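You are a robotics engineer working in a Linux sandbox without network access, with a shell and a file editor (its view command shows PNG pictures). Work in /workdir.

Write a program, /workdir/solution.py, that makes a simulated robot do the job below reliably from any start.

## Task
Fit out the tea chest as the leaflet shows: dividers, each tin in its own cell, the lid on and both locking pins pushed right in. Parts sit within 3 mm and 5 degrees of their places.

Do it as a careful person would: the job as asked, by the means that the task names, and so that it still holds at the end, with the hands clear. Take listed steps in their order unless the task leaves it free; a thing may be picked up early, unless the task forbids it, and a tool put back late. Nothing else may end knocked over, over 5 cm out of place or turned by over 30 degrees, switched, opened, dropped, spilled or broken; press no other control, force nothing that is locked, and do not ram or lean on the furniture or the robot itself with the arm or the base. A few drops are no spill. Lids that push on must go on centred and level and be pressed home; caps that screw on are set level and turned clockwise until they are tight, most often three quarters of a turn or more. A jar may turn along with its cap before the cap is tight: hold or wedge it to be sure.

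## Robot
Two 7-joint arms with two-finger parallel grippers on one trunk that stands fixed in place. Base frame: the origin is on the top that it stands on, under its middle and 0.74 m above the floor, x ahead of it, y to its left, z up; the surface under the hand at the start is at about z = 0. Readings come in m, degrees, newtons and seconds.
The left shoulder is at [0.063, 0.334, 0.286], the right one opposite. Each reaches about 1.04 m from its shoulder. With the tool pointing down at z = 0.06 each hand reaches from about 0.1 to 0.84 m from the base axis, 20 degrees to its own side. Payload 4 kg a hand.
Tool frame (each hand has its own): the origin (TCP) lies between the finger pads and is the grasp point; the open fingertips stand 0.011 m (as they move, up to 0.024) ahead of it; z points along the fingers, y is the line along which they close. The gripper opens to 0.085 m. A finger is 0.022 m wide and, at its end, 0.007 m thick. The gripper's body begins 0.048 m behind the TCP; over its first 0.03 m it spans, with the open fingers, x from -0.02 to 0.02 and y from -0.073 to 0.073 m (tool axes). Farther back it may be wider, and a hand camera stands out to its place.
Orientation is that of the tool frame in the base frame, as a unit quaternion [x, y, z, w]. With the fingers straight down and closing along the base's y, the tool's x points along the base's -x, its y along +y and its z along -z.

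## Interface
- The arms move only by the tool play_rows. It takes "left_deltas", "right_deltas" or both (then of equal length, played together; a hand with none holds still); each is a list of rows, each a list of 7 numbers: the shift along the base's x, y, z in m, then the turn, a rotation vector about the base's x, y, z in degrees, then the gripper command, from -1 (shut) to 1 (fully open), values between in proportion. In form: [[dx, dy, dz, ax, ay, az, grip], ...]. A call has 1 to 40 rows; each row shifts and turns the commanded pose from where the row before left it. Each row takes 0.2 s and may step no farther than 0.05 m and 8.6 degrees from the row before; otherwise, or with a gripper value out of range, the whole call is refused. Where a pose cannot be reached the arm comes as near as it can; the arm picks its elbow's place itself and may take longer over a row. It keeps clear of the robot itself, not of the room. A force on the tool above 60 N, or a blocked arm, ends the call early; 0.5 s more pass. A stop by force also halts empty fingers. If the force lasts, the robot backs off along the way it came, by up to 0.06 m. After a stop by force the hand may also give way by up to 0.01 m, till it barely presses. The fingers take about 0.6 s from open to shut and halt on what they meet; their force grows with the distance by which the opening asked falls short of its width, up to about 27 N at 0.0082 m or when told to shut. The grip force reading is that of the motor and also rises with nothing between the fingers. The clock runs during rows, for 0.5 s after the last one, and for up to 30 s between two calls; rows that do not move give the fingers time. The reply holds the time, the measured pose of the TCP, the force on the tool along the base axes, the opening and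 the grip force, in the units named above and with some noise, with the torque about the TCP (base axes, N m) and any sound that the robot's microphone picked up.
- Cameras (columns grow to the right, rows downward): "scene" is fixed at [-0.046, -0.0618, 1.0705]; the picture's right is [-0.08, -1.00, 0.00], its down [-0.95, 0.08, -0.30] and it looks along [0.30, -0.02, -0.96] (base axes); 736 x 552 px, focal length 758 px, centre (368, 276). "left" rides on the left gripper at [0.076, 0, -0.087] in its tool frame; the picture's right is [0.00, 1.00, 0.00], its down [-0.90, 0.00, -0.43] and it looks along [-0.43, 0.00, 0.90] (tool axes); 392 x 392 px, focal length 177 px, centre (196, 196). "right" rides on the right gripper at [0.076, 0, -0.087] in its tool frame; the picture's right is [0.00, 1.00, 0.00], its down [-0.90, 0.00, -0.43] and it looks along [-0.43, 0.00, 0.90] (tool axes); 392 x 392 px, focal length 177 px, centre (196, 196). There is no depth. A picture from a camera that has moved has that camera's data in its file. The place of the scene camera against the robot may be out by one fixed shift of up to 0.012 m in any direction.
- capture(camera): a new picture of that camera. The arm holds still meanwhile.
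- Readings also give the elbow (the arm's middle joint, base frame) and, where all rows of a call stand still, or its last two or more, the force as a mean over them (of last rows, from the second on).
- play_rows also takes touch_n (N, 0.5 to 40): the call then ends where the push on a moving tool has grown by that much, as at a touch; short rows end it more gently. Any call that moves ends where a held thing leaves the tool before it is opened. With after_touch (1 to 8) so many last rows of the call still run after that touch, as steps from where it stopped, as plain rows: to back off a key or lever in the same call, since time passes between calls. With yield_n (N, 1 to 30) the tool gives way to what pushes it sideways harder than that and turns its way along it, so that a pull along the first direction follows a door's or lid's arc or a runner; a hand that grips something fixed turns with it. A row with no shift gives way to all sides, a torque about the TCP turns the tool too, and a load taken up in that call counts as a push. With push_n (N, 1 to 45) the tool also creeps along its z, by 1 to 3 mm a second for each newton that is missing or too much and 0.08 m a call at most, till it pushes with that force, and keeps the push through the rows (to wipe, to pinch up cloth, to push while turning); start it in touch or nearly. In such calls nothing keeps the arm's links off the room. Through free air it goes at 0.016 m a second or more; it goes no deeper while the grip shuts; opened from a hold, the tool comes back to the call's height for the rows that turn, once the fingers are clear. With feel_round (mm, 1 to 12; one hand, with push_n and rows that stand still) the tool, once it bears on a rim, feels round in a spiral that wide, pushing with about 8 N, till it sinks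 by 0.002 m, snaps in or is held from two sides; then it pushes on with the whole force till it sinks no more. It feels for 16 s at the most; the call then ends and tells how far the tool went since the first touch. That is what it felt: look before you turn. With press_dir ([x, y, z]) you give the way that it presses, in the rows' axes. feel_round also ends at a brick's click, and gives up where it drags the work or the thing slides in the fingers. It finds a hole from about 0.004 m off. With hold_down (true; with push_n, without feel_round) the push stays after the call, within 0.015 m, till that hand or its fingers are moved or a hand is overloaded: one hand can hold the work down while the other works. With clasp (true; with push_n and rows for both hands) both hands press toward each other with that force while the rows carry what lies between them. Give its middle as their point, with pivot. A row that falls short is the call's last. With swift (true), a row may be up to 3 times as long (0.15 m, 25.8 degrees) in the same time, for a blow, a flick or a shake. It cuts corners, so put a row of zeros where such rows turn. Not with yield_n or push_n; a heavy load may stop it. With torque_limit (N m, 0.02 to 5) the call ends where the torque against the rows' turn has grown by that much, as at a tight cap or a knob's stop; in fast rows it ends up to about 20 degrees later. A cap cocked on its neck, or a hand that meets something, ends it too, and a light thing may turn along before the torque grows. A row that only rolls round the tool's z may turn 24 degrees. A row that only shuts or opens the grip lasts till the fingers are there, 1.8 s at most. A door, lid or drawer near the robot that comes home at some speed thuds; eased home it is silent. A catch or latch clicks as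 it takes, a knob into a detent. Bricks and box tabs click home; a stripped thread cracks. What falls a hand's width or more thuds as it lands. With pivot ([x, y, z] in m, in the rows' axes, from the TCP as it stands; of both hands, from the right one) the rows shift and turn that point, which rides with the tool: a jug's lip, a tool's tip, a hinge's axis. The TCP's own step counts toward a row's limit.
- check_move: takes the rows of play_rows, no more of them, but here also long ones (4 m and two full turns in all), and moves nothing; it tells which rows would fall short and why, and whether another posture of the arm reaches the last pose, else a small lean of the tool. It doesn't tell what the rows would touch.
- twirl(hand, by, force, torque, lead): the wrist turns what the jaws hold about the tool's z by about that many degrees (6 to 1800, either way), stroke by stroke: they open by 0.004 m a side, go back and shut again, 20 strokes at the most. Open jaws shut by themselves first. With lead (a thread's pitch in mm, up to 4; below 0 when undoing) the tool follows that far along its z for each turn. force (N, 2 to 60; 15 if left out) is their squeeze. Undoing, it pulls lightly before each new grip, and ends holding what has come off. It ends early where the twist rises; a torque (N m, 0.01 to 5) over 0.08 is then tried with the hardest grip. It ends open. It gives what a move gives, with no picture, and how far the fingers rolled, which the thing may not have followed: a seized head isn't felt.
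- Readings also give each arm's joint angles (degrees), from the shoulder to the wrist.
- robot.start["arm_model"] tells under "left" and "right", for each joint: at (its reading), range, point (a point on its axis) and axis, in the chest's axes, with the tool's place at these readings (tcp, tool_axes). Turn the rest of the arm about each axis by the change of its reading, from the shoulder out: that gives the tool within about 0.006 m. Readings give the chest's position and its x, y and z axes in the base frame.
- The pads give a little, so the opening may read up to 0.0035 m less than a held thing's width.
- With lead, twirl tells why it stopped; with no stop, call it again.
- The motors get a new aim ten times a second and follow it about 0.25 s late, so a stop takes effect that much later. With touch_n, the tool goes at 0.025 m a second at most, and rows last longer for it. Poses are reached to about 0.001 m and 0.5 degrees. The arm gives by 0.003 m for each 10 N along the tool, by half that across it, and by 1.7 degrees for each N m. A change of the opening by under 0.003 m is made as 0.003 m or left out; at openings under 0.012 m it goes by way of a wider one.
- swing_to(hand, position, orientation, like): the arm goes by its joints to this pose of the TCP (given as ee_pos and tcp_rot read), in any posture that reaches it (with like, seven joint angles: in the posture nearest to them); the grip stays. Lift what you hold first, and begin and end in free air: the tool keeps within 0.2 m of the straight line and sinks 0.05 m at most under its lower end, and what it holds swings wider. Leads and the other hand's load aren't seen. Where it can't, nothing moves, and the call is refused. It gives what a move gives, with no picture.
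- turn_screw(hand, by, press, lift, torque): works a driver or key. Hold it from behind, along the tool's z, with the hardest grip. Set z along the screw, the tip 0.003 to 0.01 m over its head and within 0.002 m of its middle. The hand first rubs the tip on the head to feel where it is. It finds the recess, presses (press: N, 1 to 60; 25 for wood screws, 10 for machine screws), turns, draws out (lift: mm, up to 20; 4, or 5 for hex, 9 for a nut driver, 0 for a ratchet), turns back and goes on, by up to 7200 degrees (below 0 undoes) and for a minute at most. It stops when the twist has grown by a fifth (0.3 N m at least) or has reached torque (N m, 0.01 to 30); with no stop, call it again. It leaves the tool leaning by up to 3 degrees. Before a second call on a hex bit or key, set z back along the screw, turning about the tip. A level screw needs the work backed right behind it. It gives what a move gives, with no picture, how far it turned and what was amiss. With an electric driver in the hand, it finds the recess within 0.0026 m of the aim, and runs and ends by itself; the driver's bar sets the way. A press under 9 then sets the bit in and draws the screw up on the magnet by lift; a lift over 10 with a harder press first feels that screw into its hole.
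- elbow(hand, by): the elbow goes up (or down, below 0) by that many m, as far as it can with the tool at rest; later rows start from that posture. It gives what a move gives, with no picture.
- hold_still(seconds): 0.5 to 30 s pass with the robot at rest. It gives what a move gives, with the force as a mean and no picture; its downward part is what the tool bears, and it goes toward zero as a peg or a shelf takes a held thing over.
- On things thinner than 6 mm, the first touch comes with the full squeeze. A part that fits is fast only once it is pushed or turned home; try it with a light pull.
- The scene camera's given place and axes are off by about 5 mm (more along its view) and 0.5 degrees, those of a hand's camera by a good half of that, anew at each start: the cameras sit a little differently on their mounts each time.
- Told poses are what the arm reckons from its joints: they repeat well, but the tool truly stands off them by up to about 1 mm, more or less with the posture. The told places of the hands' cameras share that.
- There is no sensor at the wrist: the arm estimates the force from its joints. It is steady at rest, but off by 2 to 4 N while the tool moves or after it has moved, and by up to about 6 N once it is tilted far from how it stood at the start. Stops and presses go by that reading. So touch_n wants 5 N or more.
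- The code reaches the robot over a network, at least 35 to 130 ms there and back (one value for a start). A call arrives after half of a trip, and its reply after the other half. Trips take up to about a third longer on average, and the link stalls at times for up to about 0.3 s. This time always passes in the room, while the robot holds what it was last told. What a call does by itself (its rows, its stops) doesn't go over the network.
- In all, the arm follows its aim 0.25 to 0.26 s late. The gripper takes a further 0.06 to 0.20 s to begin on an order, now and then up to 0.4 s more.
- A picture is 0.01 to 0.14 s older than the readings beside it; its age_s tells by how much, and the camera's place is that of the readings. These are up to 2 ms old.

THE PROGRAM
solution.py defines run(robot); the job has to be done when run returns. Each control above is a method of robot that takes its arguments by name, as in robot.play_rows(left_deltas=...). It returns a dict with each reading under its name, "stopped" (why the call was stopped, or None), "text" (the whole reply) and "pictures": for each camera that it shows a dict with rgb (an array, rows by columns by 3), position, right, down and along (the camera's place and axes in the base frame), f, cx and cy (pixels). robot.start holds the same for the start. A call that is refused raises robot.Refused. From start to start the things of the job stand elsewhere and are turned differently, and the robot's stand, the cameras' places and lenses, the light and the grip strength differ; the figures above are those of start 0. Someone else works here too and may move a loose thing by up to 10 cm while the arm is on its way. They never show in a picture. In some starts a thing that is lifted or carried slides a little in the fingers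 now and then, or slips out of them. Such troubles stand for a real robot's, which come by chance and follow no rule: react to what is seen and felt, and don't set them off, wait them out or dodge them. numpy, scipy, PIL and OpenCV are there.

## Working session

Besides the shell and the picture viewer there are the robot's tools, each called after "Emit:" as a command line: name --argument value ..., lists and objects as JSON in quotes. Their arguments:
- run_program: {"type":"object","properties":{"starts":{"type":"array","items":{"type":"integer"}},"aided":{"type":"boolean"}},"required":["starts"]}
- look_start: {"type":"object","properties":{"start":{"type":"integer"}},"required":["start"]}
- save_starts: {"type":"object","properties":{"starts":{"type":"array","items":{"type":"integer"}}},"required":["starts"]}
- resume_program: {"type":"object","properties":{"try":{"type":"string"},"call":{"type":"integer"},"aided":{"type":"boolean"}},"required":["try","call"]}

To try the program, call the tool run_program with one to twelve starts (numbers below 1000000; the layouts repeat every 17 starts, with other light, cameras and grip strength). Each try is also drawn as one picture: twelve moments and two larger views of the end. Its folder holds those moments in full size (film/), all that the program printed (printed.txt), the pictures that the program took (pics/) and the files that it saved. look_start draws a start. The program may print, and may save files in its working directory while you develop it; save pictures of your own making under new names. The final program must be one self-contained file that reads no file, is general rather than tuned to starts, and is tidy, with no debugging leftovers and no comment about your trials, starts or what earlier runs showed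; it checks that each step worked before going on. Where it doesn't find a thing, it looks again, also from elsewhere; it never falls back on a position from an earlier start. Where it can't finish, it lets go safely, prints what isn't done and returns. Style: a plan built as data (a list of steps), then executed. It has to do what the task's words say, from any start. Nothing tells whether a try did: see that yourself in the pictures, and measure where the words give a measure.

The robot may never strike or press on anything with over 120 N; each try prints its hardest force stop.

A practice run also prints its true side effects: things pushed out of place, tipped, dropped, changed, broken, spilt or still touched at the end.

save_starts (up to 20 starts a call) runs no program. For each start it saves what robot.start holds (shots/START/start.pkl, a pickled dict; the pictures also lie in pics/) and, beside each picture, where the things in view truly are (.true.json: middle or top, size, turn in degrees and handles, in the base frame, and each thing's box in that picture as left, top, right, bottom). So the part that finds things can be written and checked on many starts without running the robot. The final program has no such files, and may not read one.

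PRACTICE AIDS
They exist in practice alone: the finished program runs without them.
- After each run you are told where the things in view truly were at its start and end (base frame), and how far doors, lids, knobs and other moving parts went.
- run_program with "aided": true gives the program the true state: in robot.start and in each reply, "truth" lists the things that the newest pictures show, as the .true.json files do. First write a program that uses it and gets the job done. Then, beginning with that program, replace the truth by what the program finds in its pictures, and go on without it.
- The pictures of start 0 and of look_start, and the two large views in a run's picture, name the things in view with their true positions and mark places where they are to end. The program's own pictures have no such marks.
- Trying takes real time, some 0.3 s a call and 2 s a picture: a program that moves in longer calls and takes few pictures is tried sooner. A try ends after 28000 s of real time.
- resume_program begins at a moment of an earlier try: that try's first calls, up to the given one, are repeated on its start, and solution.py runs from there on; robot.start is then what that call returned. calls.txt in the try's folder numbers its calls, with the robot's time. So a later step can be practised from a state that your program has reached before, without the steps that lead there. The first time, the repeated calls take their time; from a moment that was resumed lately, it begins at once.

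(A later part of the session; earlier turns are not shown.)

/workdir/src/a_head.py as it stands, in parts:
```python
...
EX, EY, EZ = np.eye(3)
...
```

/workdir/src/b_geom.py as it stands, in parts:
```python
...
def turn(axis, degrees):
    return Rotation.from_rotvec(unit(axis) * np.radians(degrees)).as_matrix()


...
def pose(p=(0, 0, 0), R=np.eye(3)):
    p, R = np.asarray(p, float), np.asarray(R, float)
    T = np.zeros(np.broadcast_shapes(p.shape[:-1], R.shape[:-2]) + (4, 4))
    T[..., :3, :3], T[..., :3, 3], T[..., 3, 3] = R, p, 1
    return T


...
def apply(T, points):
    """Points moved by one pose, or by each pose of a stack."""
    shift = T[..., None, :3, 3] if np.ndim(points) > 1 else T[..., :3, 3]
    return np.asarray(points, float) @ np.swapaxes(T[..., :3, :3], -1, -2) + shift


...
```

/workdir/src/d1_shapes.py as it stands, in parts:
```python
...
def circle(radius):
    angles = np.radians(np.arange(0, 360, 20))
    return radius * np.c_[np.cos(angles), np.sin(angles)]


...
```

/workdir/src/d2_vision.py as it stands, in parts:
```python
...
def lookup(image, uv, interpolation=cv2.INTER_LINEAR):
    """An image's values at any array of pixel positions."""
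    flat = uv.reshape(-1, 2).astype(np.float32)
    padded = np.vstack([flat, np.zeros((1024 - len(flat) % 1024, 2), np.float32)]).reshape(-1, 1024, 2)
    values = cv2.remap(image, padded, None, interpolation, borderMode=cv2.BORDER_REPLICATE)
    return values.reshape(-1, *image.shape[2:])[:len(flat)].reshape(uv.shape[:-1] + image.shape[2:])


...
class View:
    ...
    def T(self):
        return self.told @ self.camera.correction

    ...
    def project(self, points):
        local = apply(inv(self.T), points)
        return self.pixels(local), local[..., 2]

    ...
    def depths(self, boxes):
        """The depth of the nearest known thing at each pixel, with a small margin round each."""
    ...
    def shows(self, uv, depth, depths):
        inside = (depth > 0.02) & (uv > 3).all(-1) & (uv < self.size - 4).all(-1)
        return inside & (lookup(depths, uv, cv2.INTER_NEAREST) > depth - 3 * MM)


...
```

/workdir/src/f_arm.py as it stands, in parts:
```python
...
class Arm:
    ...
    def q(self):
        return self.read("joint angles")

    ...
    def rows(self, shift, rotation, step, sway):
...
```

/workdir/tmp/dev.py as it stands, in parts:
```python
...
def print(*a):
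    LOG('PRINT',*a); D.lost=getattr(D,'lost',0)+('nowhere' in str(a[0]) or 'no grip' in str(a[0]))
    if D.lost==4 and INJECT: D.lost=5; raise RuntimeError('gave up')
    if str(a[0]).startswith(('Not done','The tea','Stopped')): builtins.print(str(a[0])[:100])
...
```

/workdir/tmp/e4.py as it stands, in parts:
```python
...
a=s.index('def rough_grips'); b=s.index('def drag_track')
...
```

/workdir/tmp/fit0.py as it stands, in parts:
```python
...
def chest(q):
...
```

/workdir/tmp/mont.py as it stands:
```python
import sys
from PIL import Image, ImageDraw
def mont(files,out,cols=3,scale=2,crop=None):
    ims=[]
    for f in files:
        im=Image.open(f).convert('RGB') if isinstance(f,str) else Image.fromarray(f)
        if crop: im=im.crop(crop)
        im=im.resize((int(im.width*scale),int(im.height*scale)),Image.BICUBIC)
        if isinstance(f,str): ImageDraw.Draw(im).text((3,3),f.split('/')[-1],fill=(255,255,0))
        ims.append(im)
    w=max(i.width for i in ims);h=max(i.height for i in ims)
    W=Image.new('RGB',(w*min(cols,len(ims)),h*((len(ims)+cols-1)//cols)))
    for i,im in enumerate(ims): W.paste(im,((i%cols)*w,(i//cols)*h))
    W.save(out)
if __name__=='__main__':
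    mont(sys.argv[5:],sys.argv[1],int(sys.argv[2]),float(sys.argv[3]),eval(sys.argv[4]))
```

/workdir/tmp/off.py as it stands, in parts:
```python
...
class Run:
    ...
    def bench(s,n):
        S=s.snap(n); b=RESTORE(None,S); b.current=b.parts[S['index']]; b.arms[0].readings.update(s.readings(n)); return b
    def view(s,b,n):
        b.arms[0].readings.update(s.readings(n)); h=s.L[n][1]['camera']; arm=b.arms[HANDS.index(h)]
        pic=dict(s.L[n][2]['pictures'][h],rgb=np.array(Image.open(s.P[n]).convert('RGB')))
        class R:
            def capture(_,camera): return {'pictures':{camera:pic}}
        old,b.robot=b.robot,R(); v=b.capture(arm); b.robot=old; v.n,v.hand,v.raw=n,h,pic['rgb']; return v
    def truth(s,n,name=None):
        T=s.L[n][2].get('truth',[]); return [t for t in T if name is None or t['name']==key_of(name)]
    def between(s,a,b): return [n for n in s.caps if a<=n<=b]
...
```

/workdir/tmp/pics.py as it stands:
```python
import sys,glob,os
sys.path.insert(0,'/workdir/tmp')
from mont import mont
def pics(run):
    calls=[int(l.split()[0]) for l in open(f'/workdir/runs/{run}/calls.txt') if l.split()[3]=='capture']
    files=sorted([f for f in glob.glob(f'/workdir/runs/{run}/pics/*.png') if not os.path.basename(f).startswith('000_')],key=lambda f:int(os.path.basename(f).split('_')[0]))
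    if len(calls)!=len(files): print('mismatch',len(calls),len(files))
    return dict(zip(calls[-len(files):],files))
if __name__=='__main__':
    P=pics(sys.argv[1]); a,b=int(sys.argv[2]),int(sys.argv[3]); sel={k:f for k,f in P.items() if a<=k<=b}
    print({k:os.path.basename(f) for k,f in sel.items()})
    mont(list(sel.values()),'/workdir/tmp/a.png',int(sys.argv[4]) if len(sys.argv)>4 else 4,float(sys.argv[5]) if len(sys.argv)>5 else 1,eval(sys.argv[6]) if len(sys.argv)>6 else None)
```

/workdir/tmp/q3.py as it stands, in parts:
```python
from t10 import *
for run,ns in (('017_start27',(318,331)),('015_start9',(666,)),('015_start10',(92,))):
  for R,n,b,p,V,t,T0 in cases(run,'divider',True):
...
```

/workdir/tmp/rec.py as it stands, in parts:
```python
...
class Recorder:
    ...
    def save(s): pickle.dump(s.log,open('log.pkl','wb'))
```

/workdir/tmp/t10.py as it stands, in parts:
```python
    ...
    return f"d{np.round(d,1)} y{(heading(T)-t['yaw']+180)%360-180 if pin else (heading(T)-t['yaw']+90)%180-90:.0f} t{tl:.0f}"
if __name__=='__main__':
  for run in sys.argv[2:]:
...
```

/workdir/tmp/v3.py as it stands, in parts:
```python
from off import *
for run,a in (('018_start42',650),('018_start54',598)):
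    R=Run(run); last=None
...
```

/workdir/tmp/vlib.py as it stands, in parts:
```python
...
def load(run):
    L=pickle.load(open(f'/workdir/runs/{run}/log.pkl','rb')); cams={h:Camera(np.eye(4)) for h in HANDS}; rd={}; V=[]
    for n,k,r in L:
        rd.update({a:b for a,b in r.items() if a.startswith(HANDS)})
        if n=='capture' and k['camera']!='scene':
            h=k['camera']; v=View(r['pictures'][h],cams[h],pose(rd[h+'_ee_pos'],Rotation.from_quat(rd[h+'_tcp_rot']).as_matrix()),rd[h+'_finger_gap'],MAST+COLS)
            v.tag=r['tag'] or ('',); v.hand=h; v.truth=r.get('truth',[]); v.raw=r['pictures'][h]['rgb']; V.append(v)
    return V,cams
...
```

```bash
cd /workdir; cat > tmp/v4.py <<'E'
from off import *
import json
seen=set()
for run in sorted(glob.glob('/workdir/runs/01[3-8]_*')):
    s=int(run.split('start')[1])%17
    if s in seen: continue
    try: R=Run(os.path.basename(run)); b=R.bench(R.snaps[0])
    except Exception as e: continue
    seen.add(s); c=b.chest.T[:3,3]; d={}
    for n in [0]+R.caps[:40]:
        for t in R.truth(n):
            if not any(k in t['name'] for k in ('tin','divider','pin','lid')): d[t['name']]=t
    print(s,[(k[:14],np.round((np.array(t['centre'])-c)*1000).astype(int).tolist(),t.get('yaw'),t.get('tilt'),t.get('size') if s==1 else '') for k,t in d.items()])
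E
cd tmp; python3 v4.py; cat > v5.py <<'E'
from off import *
R=Run('018_start42'); b=R.bench(810); P=np.array([.449,.140,.006]); L=[]
for n in R.caps:
    if n<655: continue
    v=R.view(b,n); uv,z=v.project(P)
    if z>.05 and (uv>10).all() and (uv<382).all(): L.append((z,n))
L.sort(); print(L[:12])
ims=[]
for z,n in L[:8]:
    v=R.view(b,n); uv,_=v.project(P); im=cv2.resize(v.raw,None,fx=3,fy=3,interpolation=cv2.INTER_CUBIC); cv2.circle(im,tuple((uv*3+1).astype(int)),25,(255,0,0),1)
    u,w=np.clip(uv*3,180,1176-180).astype(int); ims.append(im[w-180:w+180,u-180:u+180])
Image.fromarray(np.vstack([np.hstack(ims[:4]),np.hstack(ims[4:8])])).save('a.png')
E
python3 v5.py
```

```text
1 []
13 []
15 []
2 []
3 [('cruet stand', [283, -385, 43], -77.0, 0, ''), ('tea chest', [0, 0, 29], -90.0, 0, '')]
4 []
6 [('tea chest', [0, -2, 29], -90.0, 0, '')]
8 []
12 []
14 []
7 []
9 [('leaflet', [287, 23, 133], -91.0, 0, ''), ('tea chest', [0, 0, 29], -90.0, 0, '')]
0 []
10 []
5 []
11 []
16 []
[(array(0.19), 664), (array(0.21), 661), (array(0.24), 808), (array(0.24), 778), (array(0.25), 1273), (array(0.25), 1207), (array(0.26), 1095), (array(0.26), 668), (array(0.27), 658), (array(0.27), 1046), (array(0.27), 1093), (array(0.28), 913)]
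```

View /workdir/tmp/a.png

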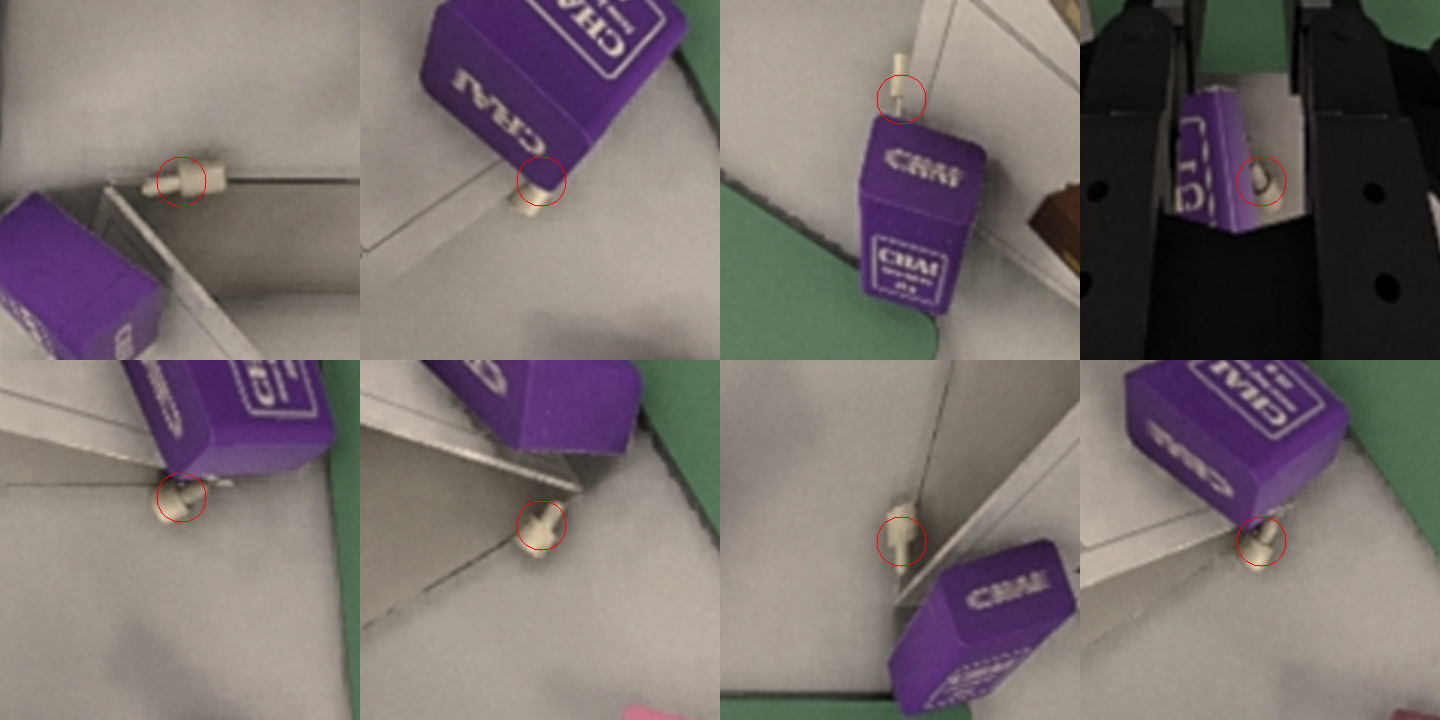

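```bash
cd /workdir; cat > tmp/v4.py <<'E'
from off import *
import json
ch={}
for run in sorted(glob.glob('/workdir/runs/01[3-8]_*')):
    s=int(run.split('start')[1])%17
    if s in ch: continue
    try: R=Run(os.path.basename(run)); ch[s]=R.bench(R.snaps[0]).chest.T[:3,3]
    except Exception as e: continue
for s in range(17):
    d={}
    for f in glob.glob(f'/workdir/shots/{s}/**/*.true.json',recursive=True):
        J=json.load(open(f)); J=J if isinstance(J,list) else J.get('things',J)
        for t in J:
            if not any(k in t['name'] for k in ('tin','divider','pin','lid')): d[t['name']]=t
    print(s,np.round(ch[s][:2]*1000),[(k[:14],np.round((np.array(t.get('centre',t.get('top',[0,0,0])))-ch[s])*1000).astype(int).tolist(),t.get('yaw'),t.get('size')) for k,t in d.items()])
E
cd tmp; python3 v4.py | cut -c1-260; ls ../shots/0 ../shots/0/pics
```

```text
0 [ 283. -125.] []
1 [334.  25.] []
2 [333.  75.] []
3 [ 334. -175.] [('cruet stand', [283, -385, 43], -77.0, [0.224, 0.15, 0.086])]
4 [284. -25.] []
5 [334. 126.] []
6 [334. 127.] []
7 [334. 127.] []
8 [233. -75.] []
9 [234.  25.] [('leaflet', [287, 23, 133], -91.0, [0.42, 0.193, 0.265])]
10 [334. 125.] []
11 [334.  26.] []
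12 [ 334. -175.] []
13 [334.  25.] []
14 [ 334. -175.] []
15 [ 283. -125.] []
16 [ 334. -175.] []
../shots/0:
pics
start.pkl

../shots/0/pics:
000_left.json
000_left.png
000_left.true.json
000_right.json
000_right.png
000_right.true.json
000_scene.json
000_scene.png
000_scene.true.json
```

```bash
cd /workdir; cat > tmp/v6.py <<'E'
from off import *
def ortho(R,b,V,lo,hi,z=0,res=.001):
    xs=np.arange(hi[0],lo[0],-res); ys=np.arange(hi[1],lo[1],-res); c=b.chest.T[:3,3]
    P=np.stack(np.broadcast_arrays(xs[:,None]+c[0],ys[None]+c[1],np.full((1,1),z)),-1).reshape(-1,3)
    best=np.full(len(P),9.); out=np.zeros((len(P),3),np.uint8)
    for v in V:
        uv,d=v.project(P); v.backdrop=None; v.blockers=v.blockers[len(b.backdrop):]
        ok=v.shows(uv,d,v.depths([])); q=np.linalg.norm((P-v.T[:3,3])*(1,1,.3),axis=1)+np.maximum(0,v.T[0,3]-c[0]-.15)
        ok&=q<best; best[ok]=q[ok]; out[ok]=np.clip(lookup(v.rgb,uv[ok])*170,0,255)
    return out.reshape(len(xs),len(ys),3).copy()
if __name__=='__main__':
  runs={}
  for run in sorted(glob.glob('/workdir/runs/01[3-8]_*'))[::-1]:
    runs.setdefault(int(run.split('start')[1])%17,os.path.basename(run))
  ims=[]
  for s in eval(sys.argv[1]):
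    R=Run(runs[s]); b=R.bench(R.snaps[0]); V=[R.view(b,n) for n in R.between(3,R.snaps[0])]
    lo,hi=(.15,-.55),(.27,.30); im=ortho(R,b,V,lo,hi)
    for y in range(-500,300,50): cv2.line(im,(300-y,100),(300-y,120),(255,0,0),1); cv2.putText(im,str(y),(300-y+2,117),0,.35,(255,0,0))
    for x in (180,200,220): 
        for u in range(0,850,10): im[270-x,u]=(0,0,255)
    cv2.putText(im,str(s),(3,15),0,.5,(255,255,0)); ims.append(im)
  Image.fromarray(cv2.resize(np.vstack(ims),None,fx=1.4,fy=1.4)).save('a.png')
E
cd tmp; python3 v6.py "range(0,9)"
```

```text
(no output)
```

View /workdir/tmp/a.png

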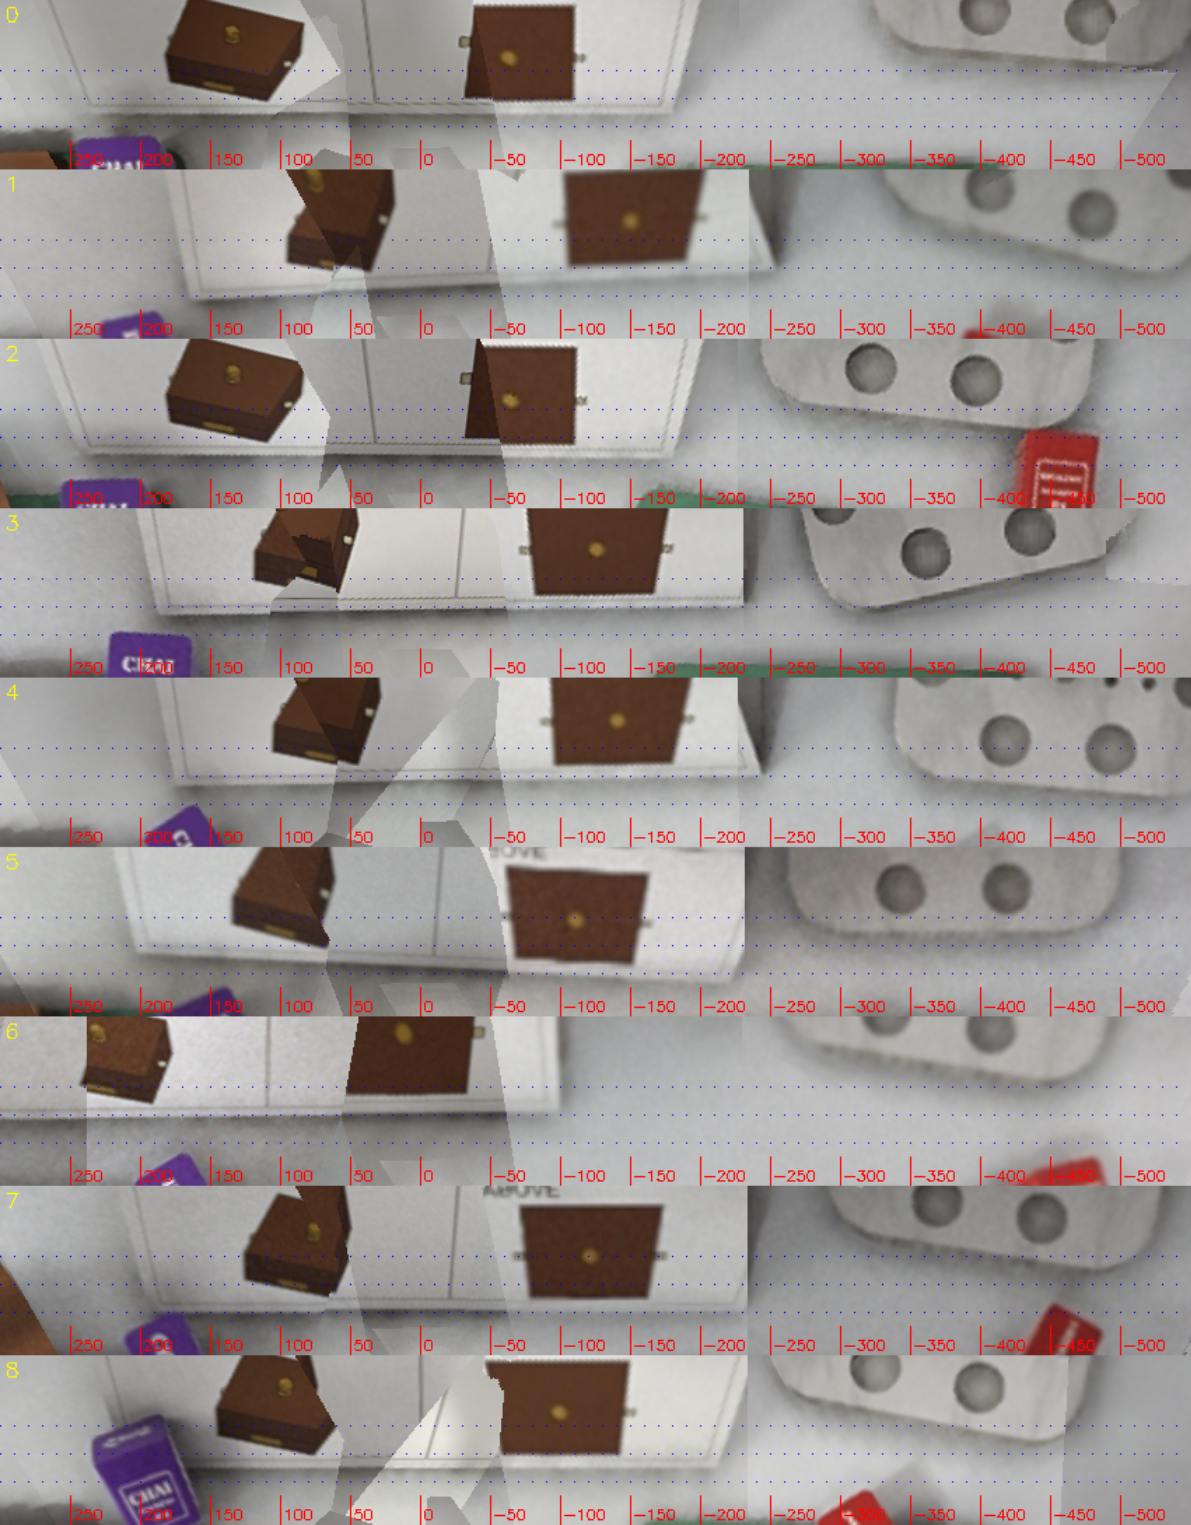

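```bash
cd /workdir
cp -r src bak/src_run018; cd tmp; python3 v6.py "range(9,17)"; cp a.png b.png; python3 - <<'E'
from mont import mont
mont([f'/workdir/shots/{s}/pics/000_scene.png' for s in (0,1,6,8)],'/workdir/tmp/a.png',2,1,None)
E
```

```text
(no output)
```

View /workdir/tmp/b.png

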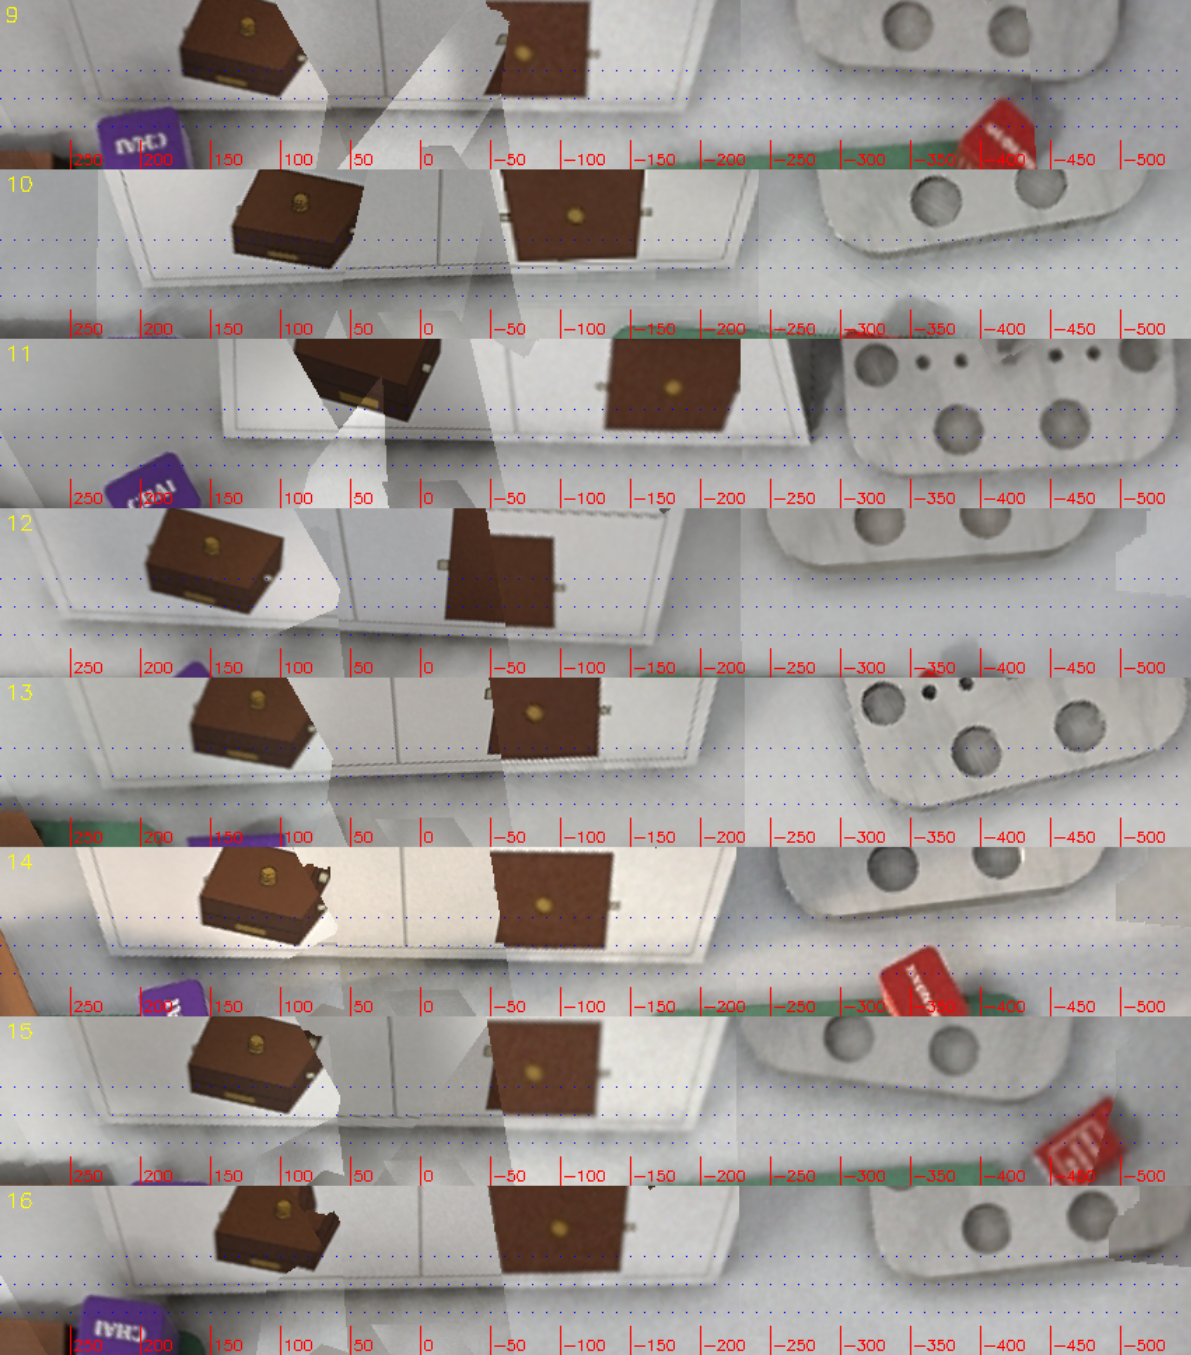

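View /workdir/tmp/a.png

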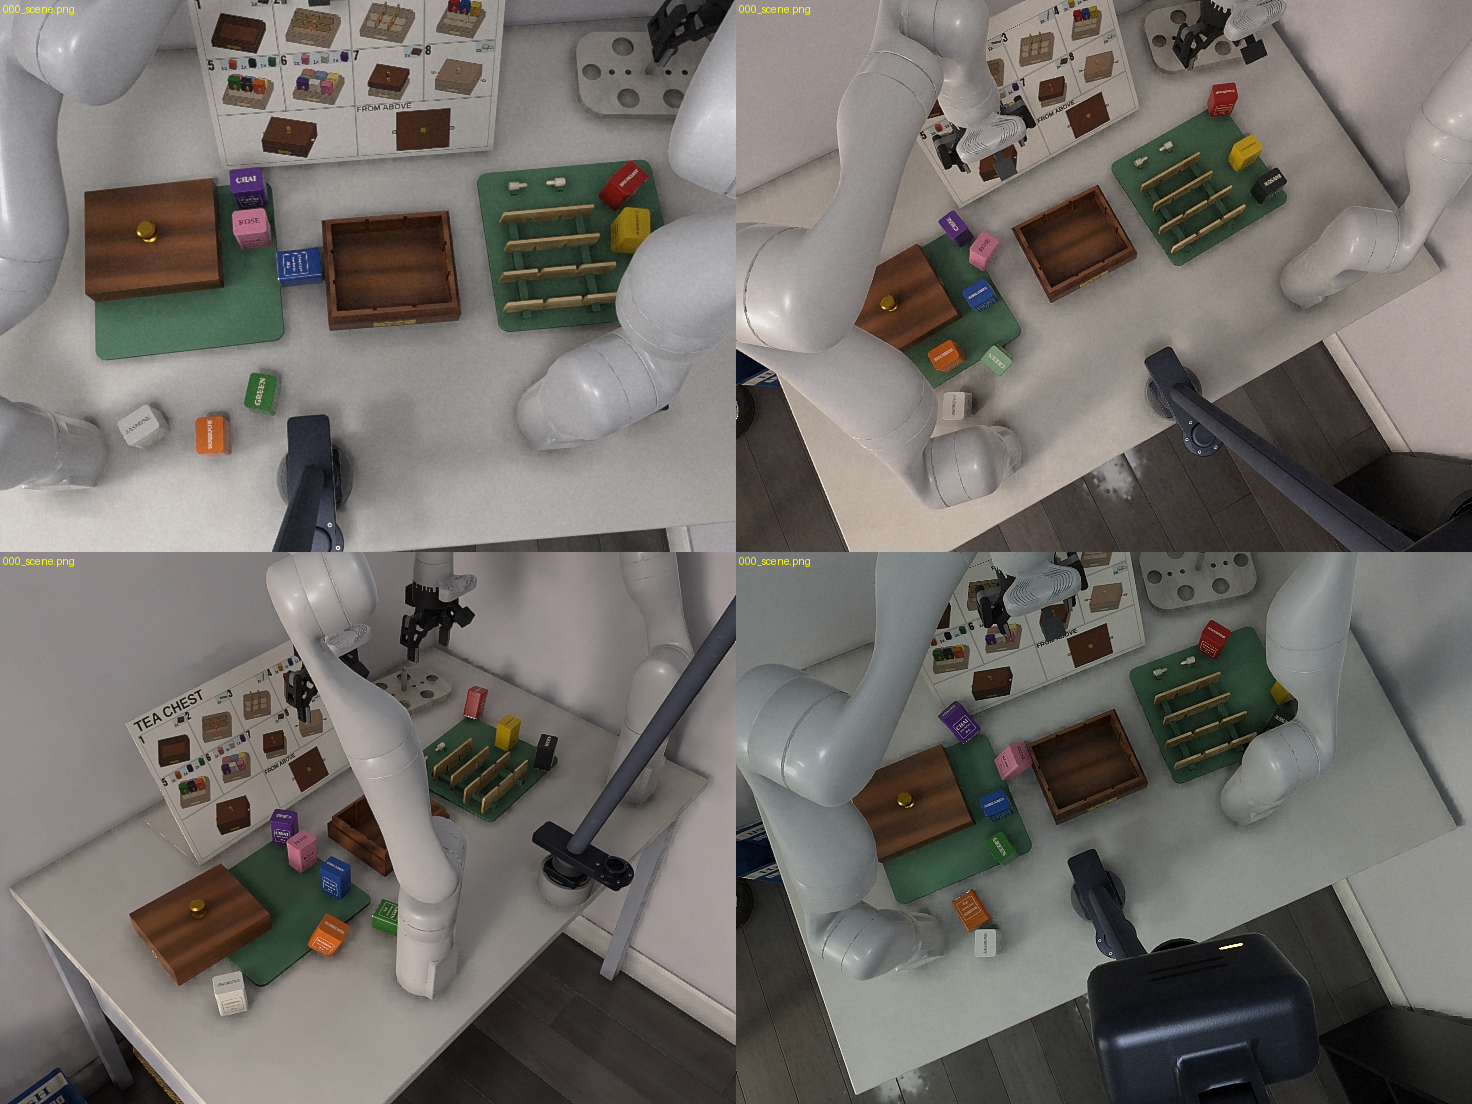

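```bash
cd /workdir/tmp; cat > v7.py <<'E'
from off import *
def rect(v,T,hx,hy,res=.0005):
    ys=np.arange(hy,-hy,-res); xs=np.arange(-hx,hx,res)
    P=apply(T,np.stack(np.broadcast_arrays(xs[None],ys[:,None],np.zeros((1,1))),-1).reshape(-1,3))
    uv,d=v.project(P); ok=(d>.02)&(uv>0).all(1)&(uv<391).all(1)
    im=(np.clip(lookup(v.rgb,uv)*170,0,255)*ok[:,None]).astype(np.uint8).reshape(len(ys),len(xs),3).copy()
    for k in range(-300,301,50):
        u=int((k/1000+hx)/res); w=int((hy-k/1000)/res)
        if 0<=u<im.shape[1]: im[::6,u]=(255,0,0); cv2.putText(im,str(k),(u+2,12),0,.4,(255,0,0))
        if 0<=w<im.shape[0]: im[w,::6]=(255,0,0); cv2.putText(im,str(k),(2,w-2),0,.4,(255,0,0))
    return im
if __name__=='__main__':
    R=Run('018_start54'); b=R.bench(R.snaps[0]); c=b.chest.T[:3,3]
    T=pose(c+(.283,-.385,.022),turn(EZ,-77)); L=[]
    for n in R.caps:
        v=R.view(b,n); uv,d=v.project(apply(T,np.array([[x,y,0] for x in(-.11,.11) for y in (-.07,.07)])))
        if (d>.05).all() and (uv>0).all() and (uv<391).all() and uv[:,1].max()<260: L.append((d.mean(),n))
    L.sort(); print(L[:8])
    ims=[rect(R.view(b,n),T,.14,.1) for _,n in L[:4]]
    Image.fromarray(np.vstack([np.hstack(ims[:2]),np.hstack(ims[2:4])])).save('a.png')
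    R=Run('015_start9'); b=R.bench(R.snaps[0]); c=b.chest.T[:3,3]
    T=pose(c+(.287,.023,.133),turn(EZ,-91)@turn(EX,54)); L=[]
    for n in R.caps[:120]:
        v=R.view(b,n); uv,d=v.project(apply(T,np.array([[x,y,0] for x in(-.2,0,.2) for y in (-.16,0,.16)])))
        L.append((-((d>.05)&(uv>0).all(1)&(uv<391).all(1)&(uv[:,1]<240)).sum(),n))
    L.sort(); print(L[:8])
    ims=[rect(R.view(b,n),T,.24,.19,.0007) for _,n in L[:4]]
    Image.fromarray(np.vstack([np.hstack(ims[:2]),np.hstack(ims[2:4])])).save('b.png')
E
python3 v7.py
```

```text
[(np.float64(0.3140546425705966), 61), (np.float64(0.3166174050894561), 1004), (np.float64(0.3409694011891108), 1359), (np.float64(0.3615120769716992), 965), (np.float64(0.36223710315078705), 1326), (np.float64(0.36539723865783535), 894), (np.float64(0.36616647199008234), 1271), (np.float64(0.372106097207649), 1060)]
[(np.int64(-6), 5), (np.int64(-4), 474), (np.int64(-4), 479), (np.int64(-3), 10), (np.int64(-3), 22), (np.int64(-3), 506), (np.int64(-3), 515), (np.int64(-3), 542)]
```

View /workdir/tmp/a.png

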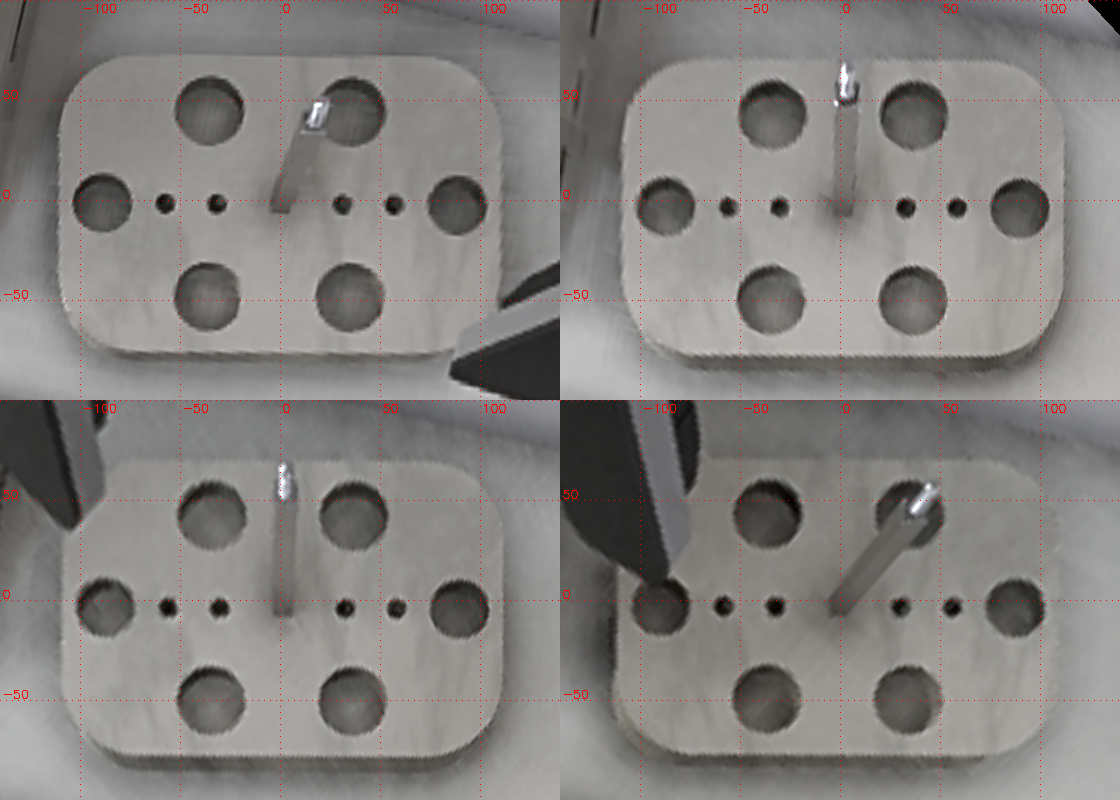

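View /workdir/tmp/b.png

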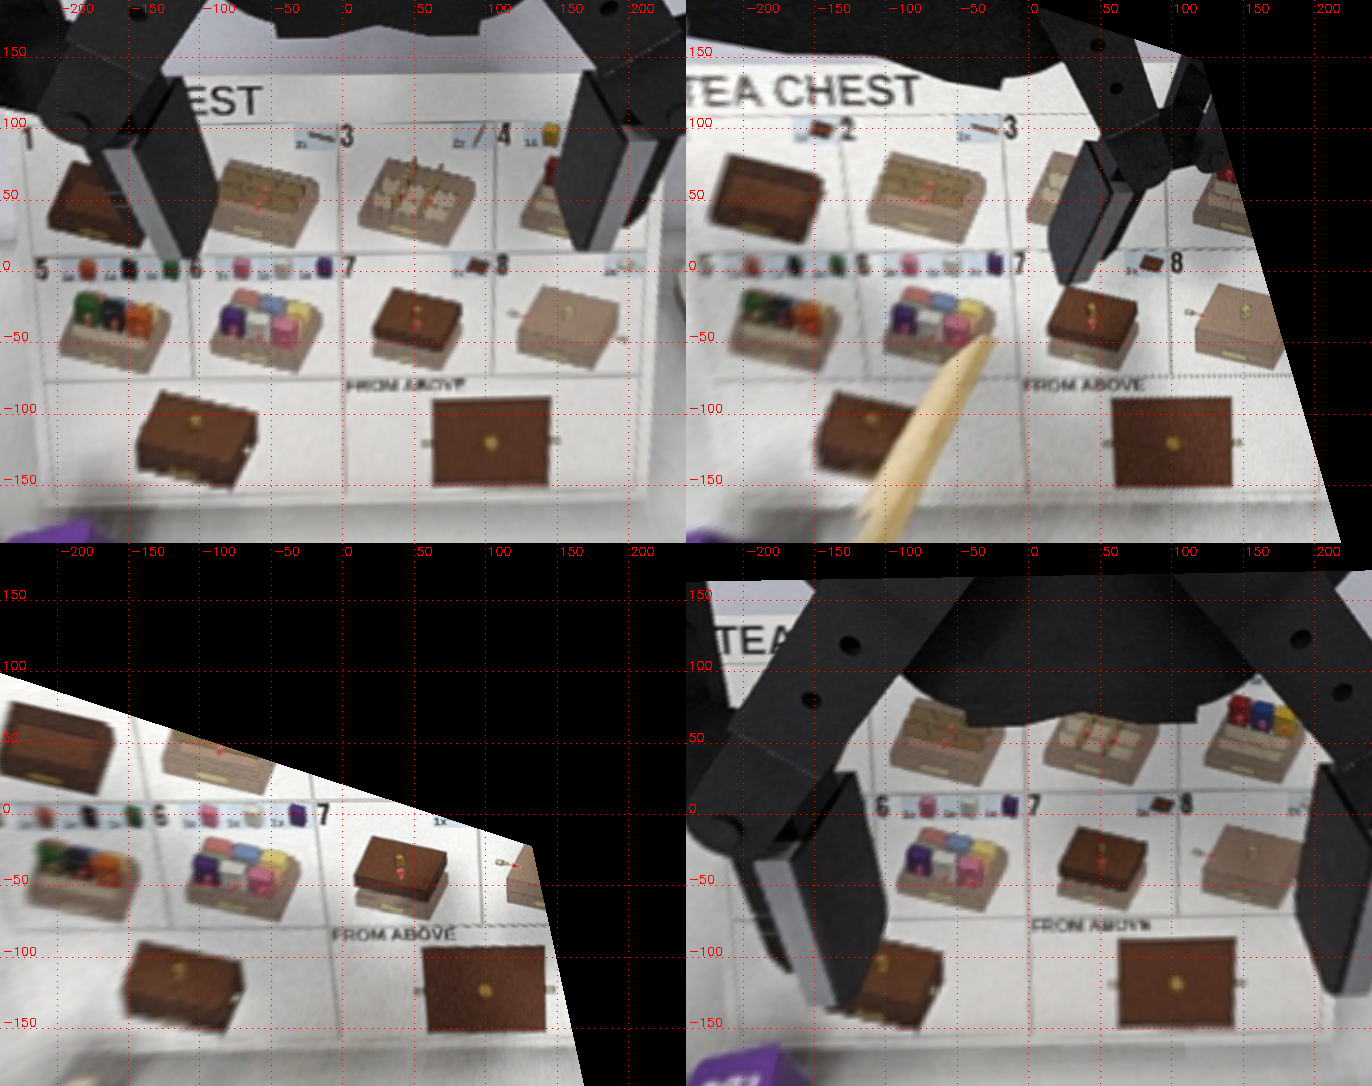

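```bash
cd /workdir/tmp; cat > v8.py <<'E'
from v7 import *
R=Run('015_start9'); b=R.bench(R.snaps[0]); c=b.chest.T[:3,3]
T=pose(c+(.1905,.0245,.001),turn(EZ,-91)@turn(EX,62))@pose((0,.1485,0))
ims=[rect(R.view(b,n),T,.24,.18,.0007) for n in (5,474,479,10)]
Image.fromarray(np.vstack([np.hstack(ims[:2]),np.hstack(ims[2:4])])).save('b.png')
E
python3 v8.py
```

```text
(no output)
```

View /workdir/tmp/b.png

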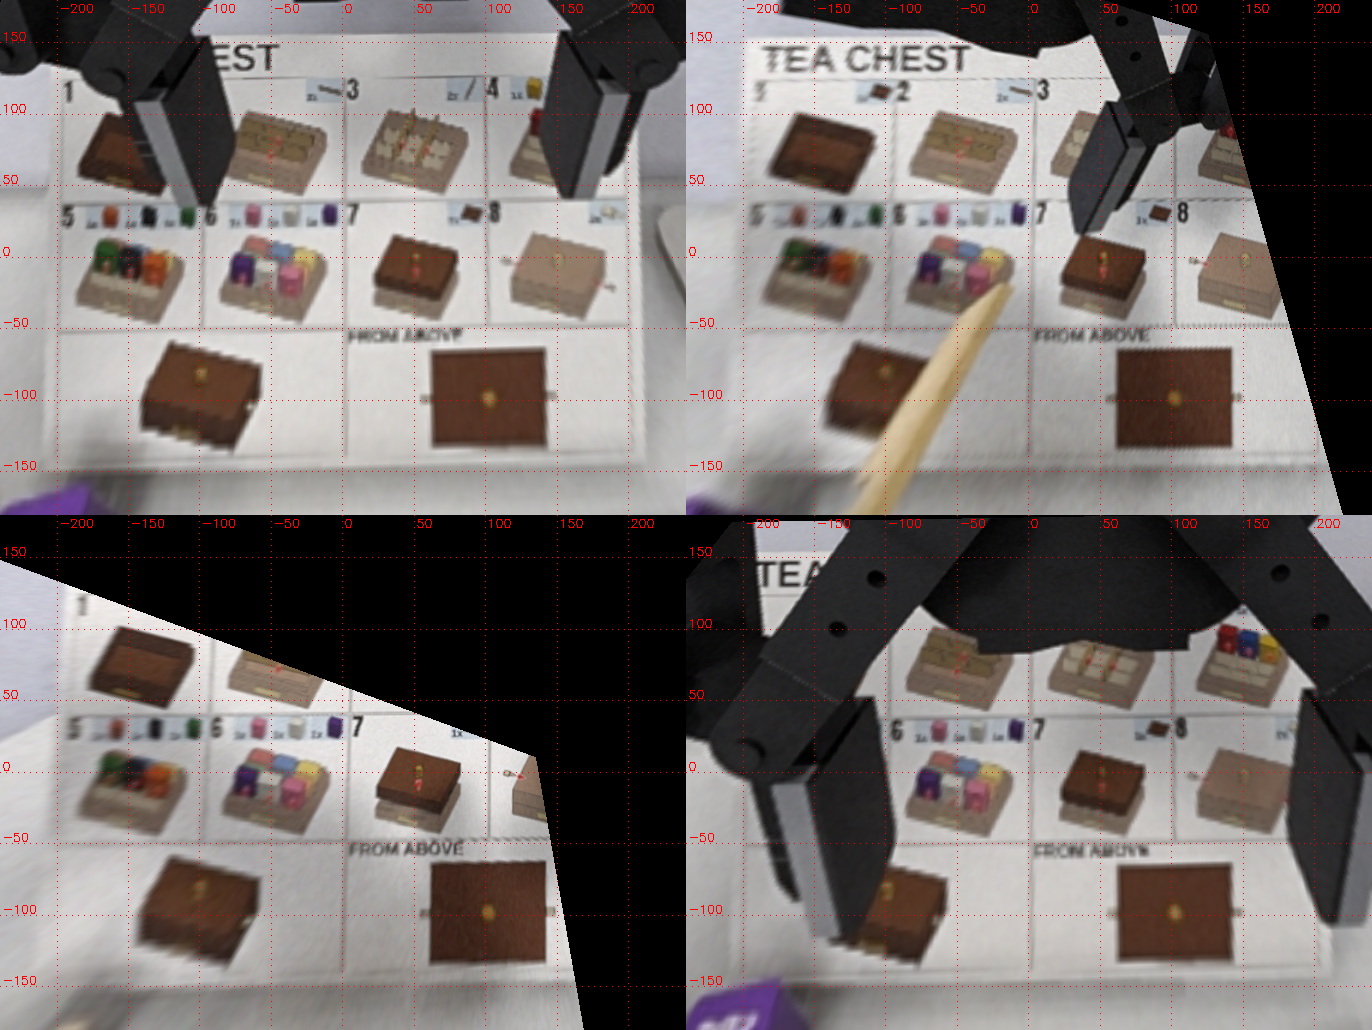

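```bash
cd /workdir/tmp
cat > v9.py <<'E'
from off import *
R=Run('018_start42')
for n in range(427,434):
    name,kw,r=R.L[n]; rows=kw.get('left_deltas')
    print(n,name,{k:v for k,v in kw.items() if 'deltas' not in k},len(rows) if rows else '',np.round(np.array(rows[0][:3])*1000,1) if rows else '',np.array(r.get('left_ee_pos',0))*1000,r.get('left_force'),r.get('time'),r.get('left_tcp_rot'))
print(R.L[430][2]['text'][:900])
E
python3 v9.py; python3 pics.py 018_start42 412 443 3 1.2
```

```text
427 play_rows {'touch_n': 7} 2 [-0.   0.2  0.2] [ 269.6 -205.2   59.8] [-1.2, -1.2, -0.2] 926.4 [0.918, -0.396, 0.0, 0.001]
428 play_rows {'touch_n': 6} 14 [ 0.   0.  -2.9] [ 269.3 -204.9   35. ] [-1.1, -0.1, 0.8] 929.1 [0.917, -0.398, 0.0, 0.0]
429 play_rows {'push_n': 8, 'press_dir': [0, 0, -1]} 2 [0. 0. 0.] [ 269.3 -204.9   34.8] [-2.5, 3.4, 8.9] 930.1 [0.917, -0.399, 0.001, 0.002]
430 play_rows {'push_n': 8, 'press_dir': [0, 0, -1]} 32 [-3.9  0.1  0. ] [ 254.4 -203.6   28.8] [-0.1, -0.9, -1.2] 931.6 [0.917, -0.398, -0.001, 0.0]
431 play_rows {} 3 [0. 0. 4.] [ 254.4 -203.8   41.5] [-1.2, 0.3, -2.3] 932.7 [0.917, -0.398, 0.0, 0.0]
432 play_rows {} 5 [ 0.   0.  17.7] [ 254.9 -203.7  129.9] [-0.9, -0.1, -0.6] 934.2 [0.917, -0.398, -0.001, 0.0]
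433 swing_to {'hand': 'left', 'position': [0.5694722503211745, -0.02751953978045546, 0.5173033195008645], 'orientation': [0.9351412971221155, -0.09403093821247872, 0.29880923790559194, 0.16547500239591406], 'like': [34.5, 16.0, -0.8, 62.2, 0.6, 61.85, -23.8]}   [569.3 -27.3 517.4] [-3.3, -1.6, -0.5] 936.8 [0.935, -0.094, 0.299, 0.164]
time: 931.6
left_ee_pos: [0.2544, -0.2036, 0.0288]
left_tcp_rot: [0.917, -0.398, -0.001, 0.0]
left_force: [-0.1, -0.9, -1.2]
left_torque: [0.04, 0.03, 0.16]
left_finger_gap: 0.0
left_grip_force: 28.0
left_joint angles: [69.2, 52.0, -1.1, 79.1, 1.2, 49.0, -23.8]
left_elbow: [0.1831, 0.0222, 0.545]
right_ee_pos: [0.4709, -0.3286, 0.891]
right_tcp_rot: [0.472, 0.603, 0.396, 0.507]
right_force: [2.7, -2.1, 2.8]
right_torque: [0.27, 0.44, 0.41]
right_finger_gap: 0.0848
right_grip_force: 0.1
right_joint angles: [2.7, -12.2, 1.2, 50.4, 1.7, 61.7, 103.0]
right_elbow: [-0.0281, -0.3391, 0.6972]
left joints allow a turn about the tool's z of: [240.0, -190.0]
chest position: [0.0001, -0.0001, 0.2858]
chest axes: [[1.0, 0.0, 0.0], [0.0, 1.0, 0.0], [0.0, 0.0, 1.0]]
stops so far: 1, the hardest at 60 N
stopped in row 5 (left hand): the force on the tool passed its limit at 60 N (the readings are from 
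{416: '464_right.png', 419: '467_right.png', 437: '486_right.png', 440: '489_right.png', 443: '492_right.png'}
```

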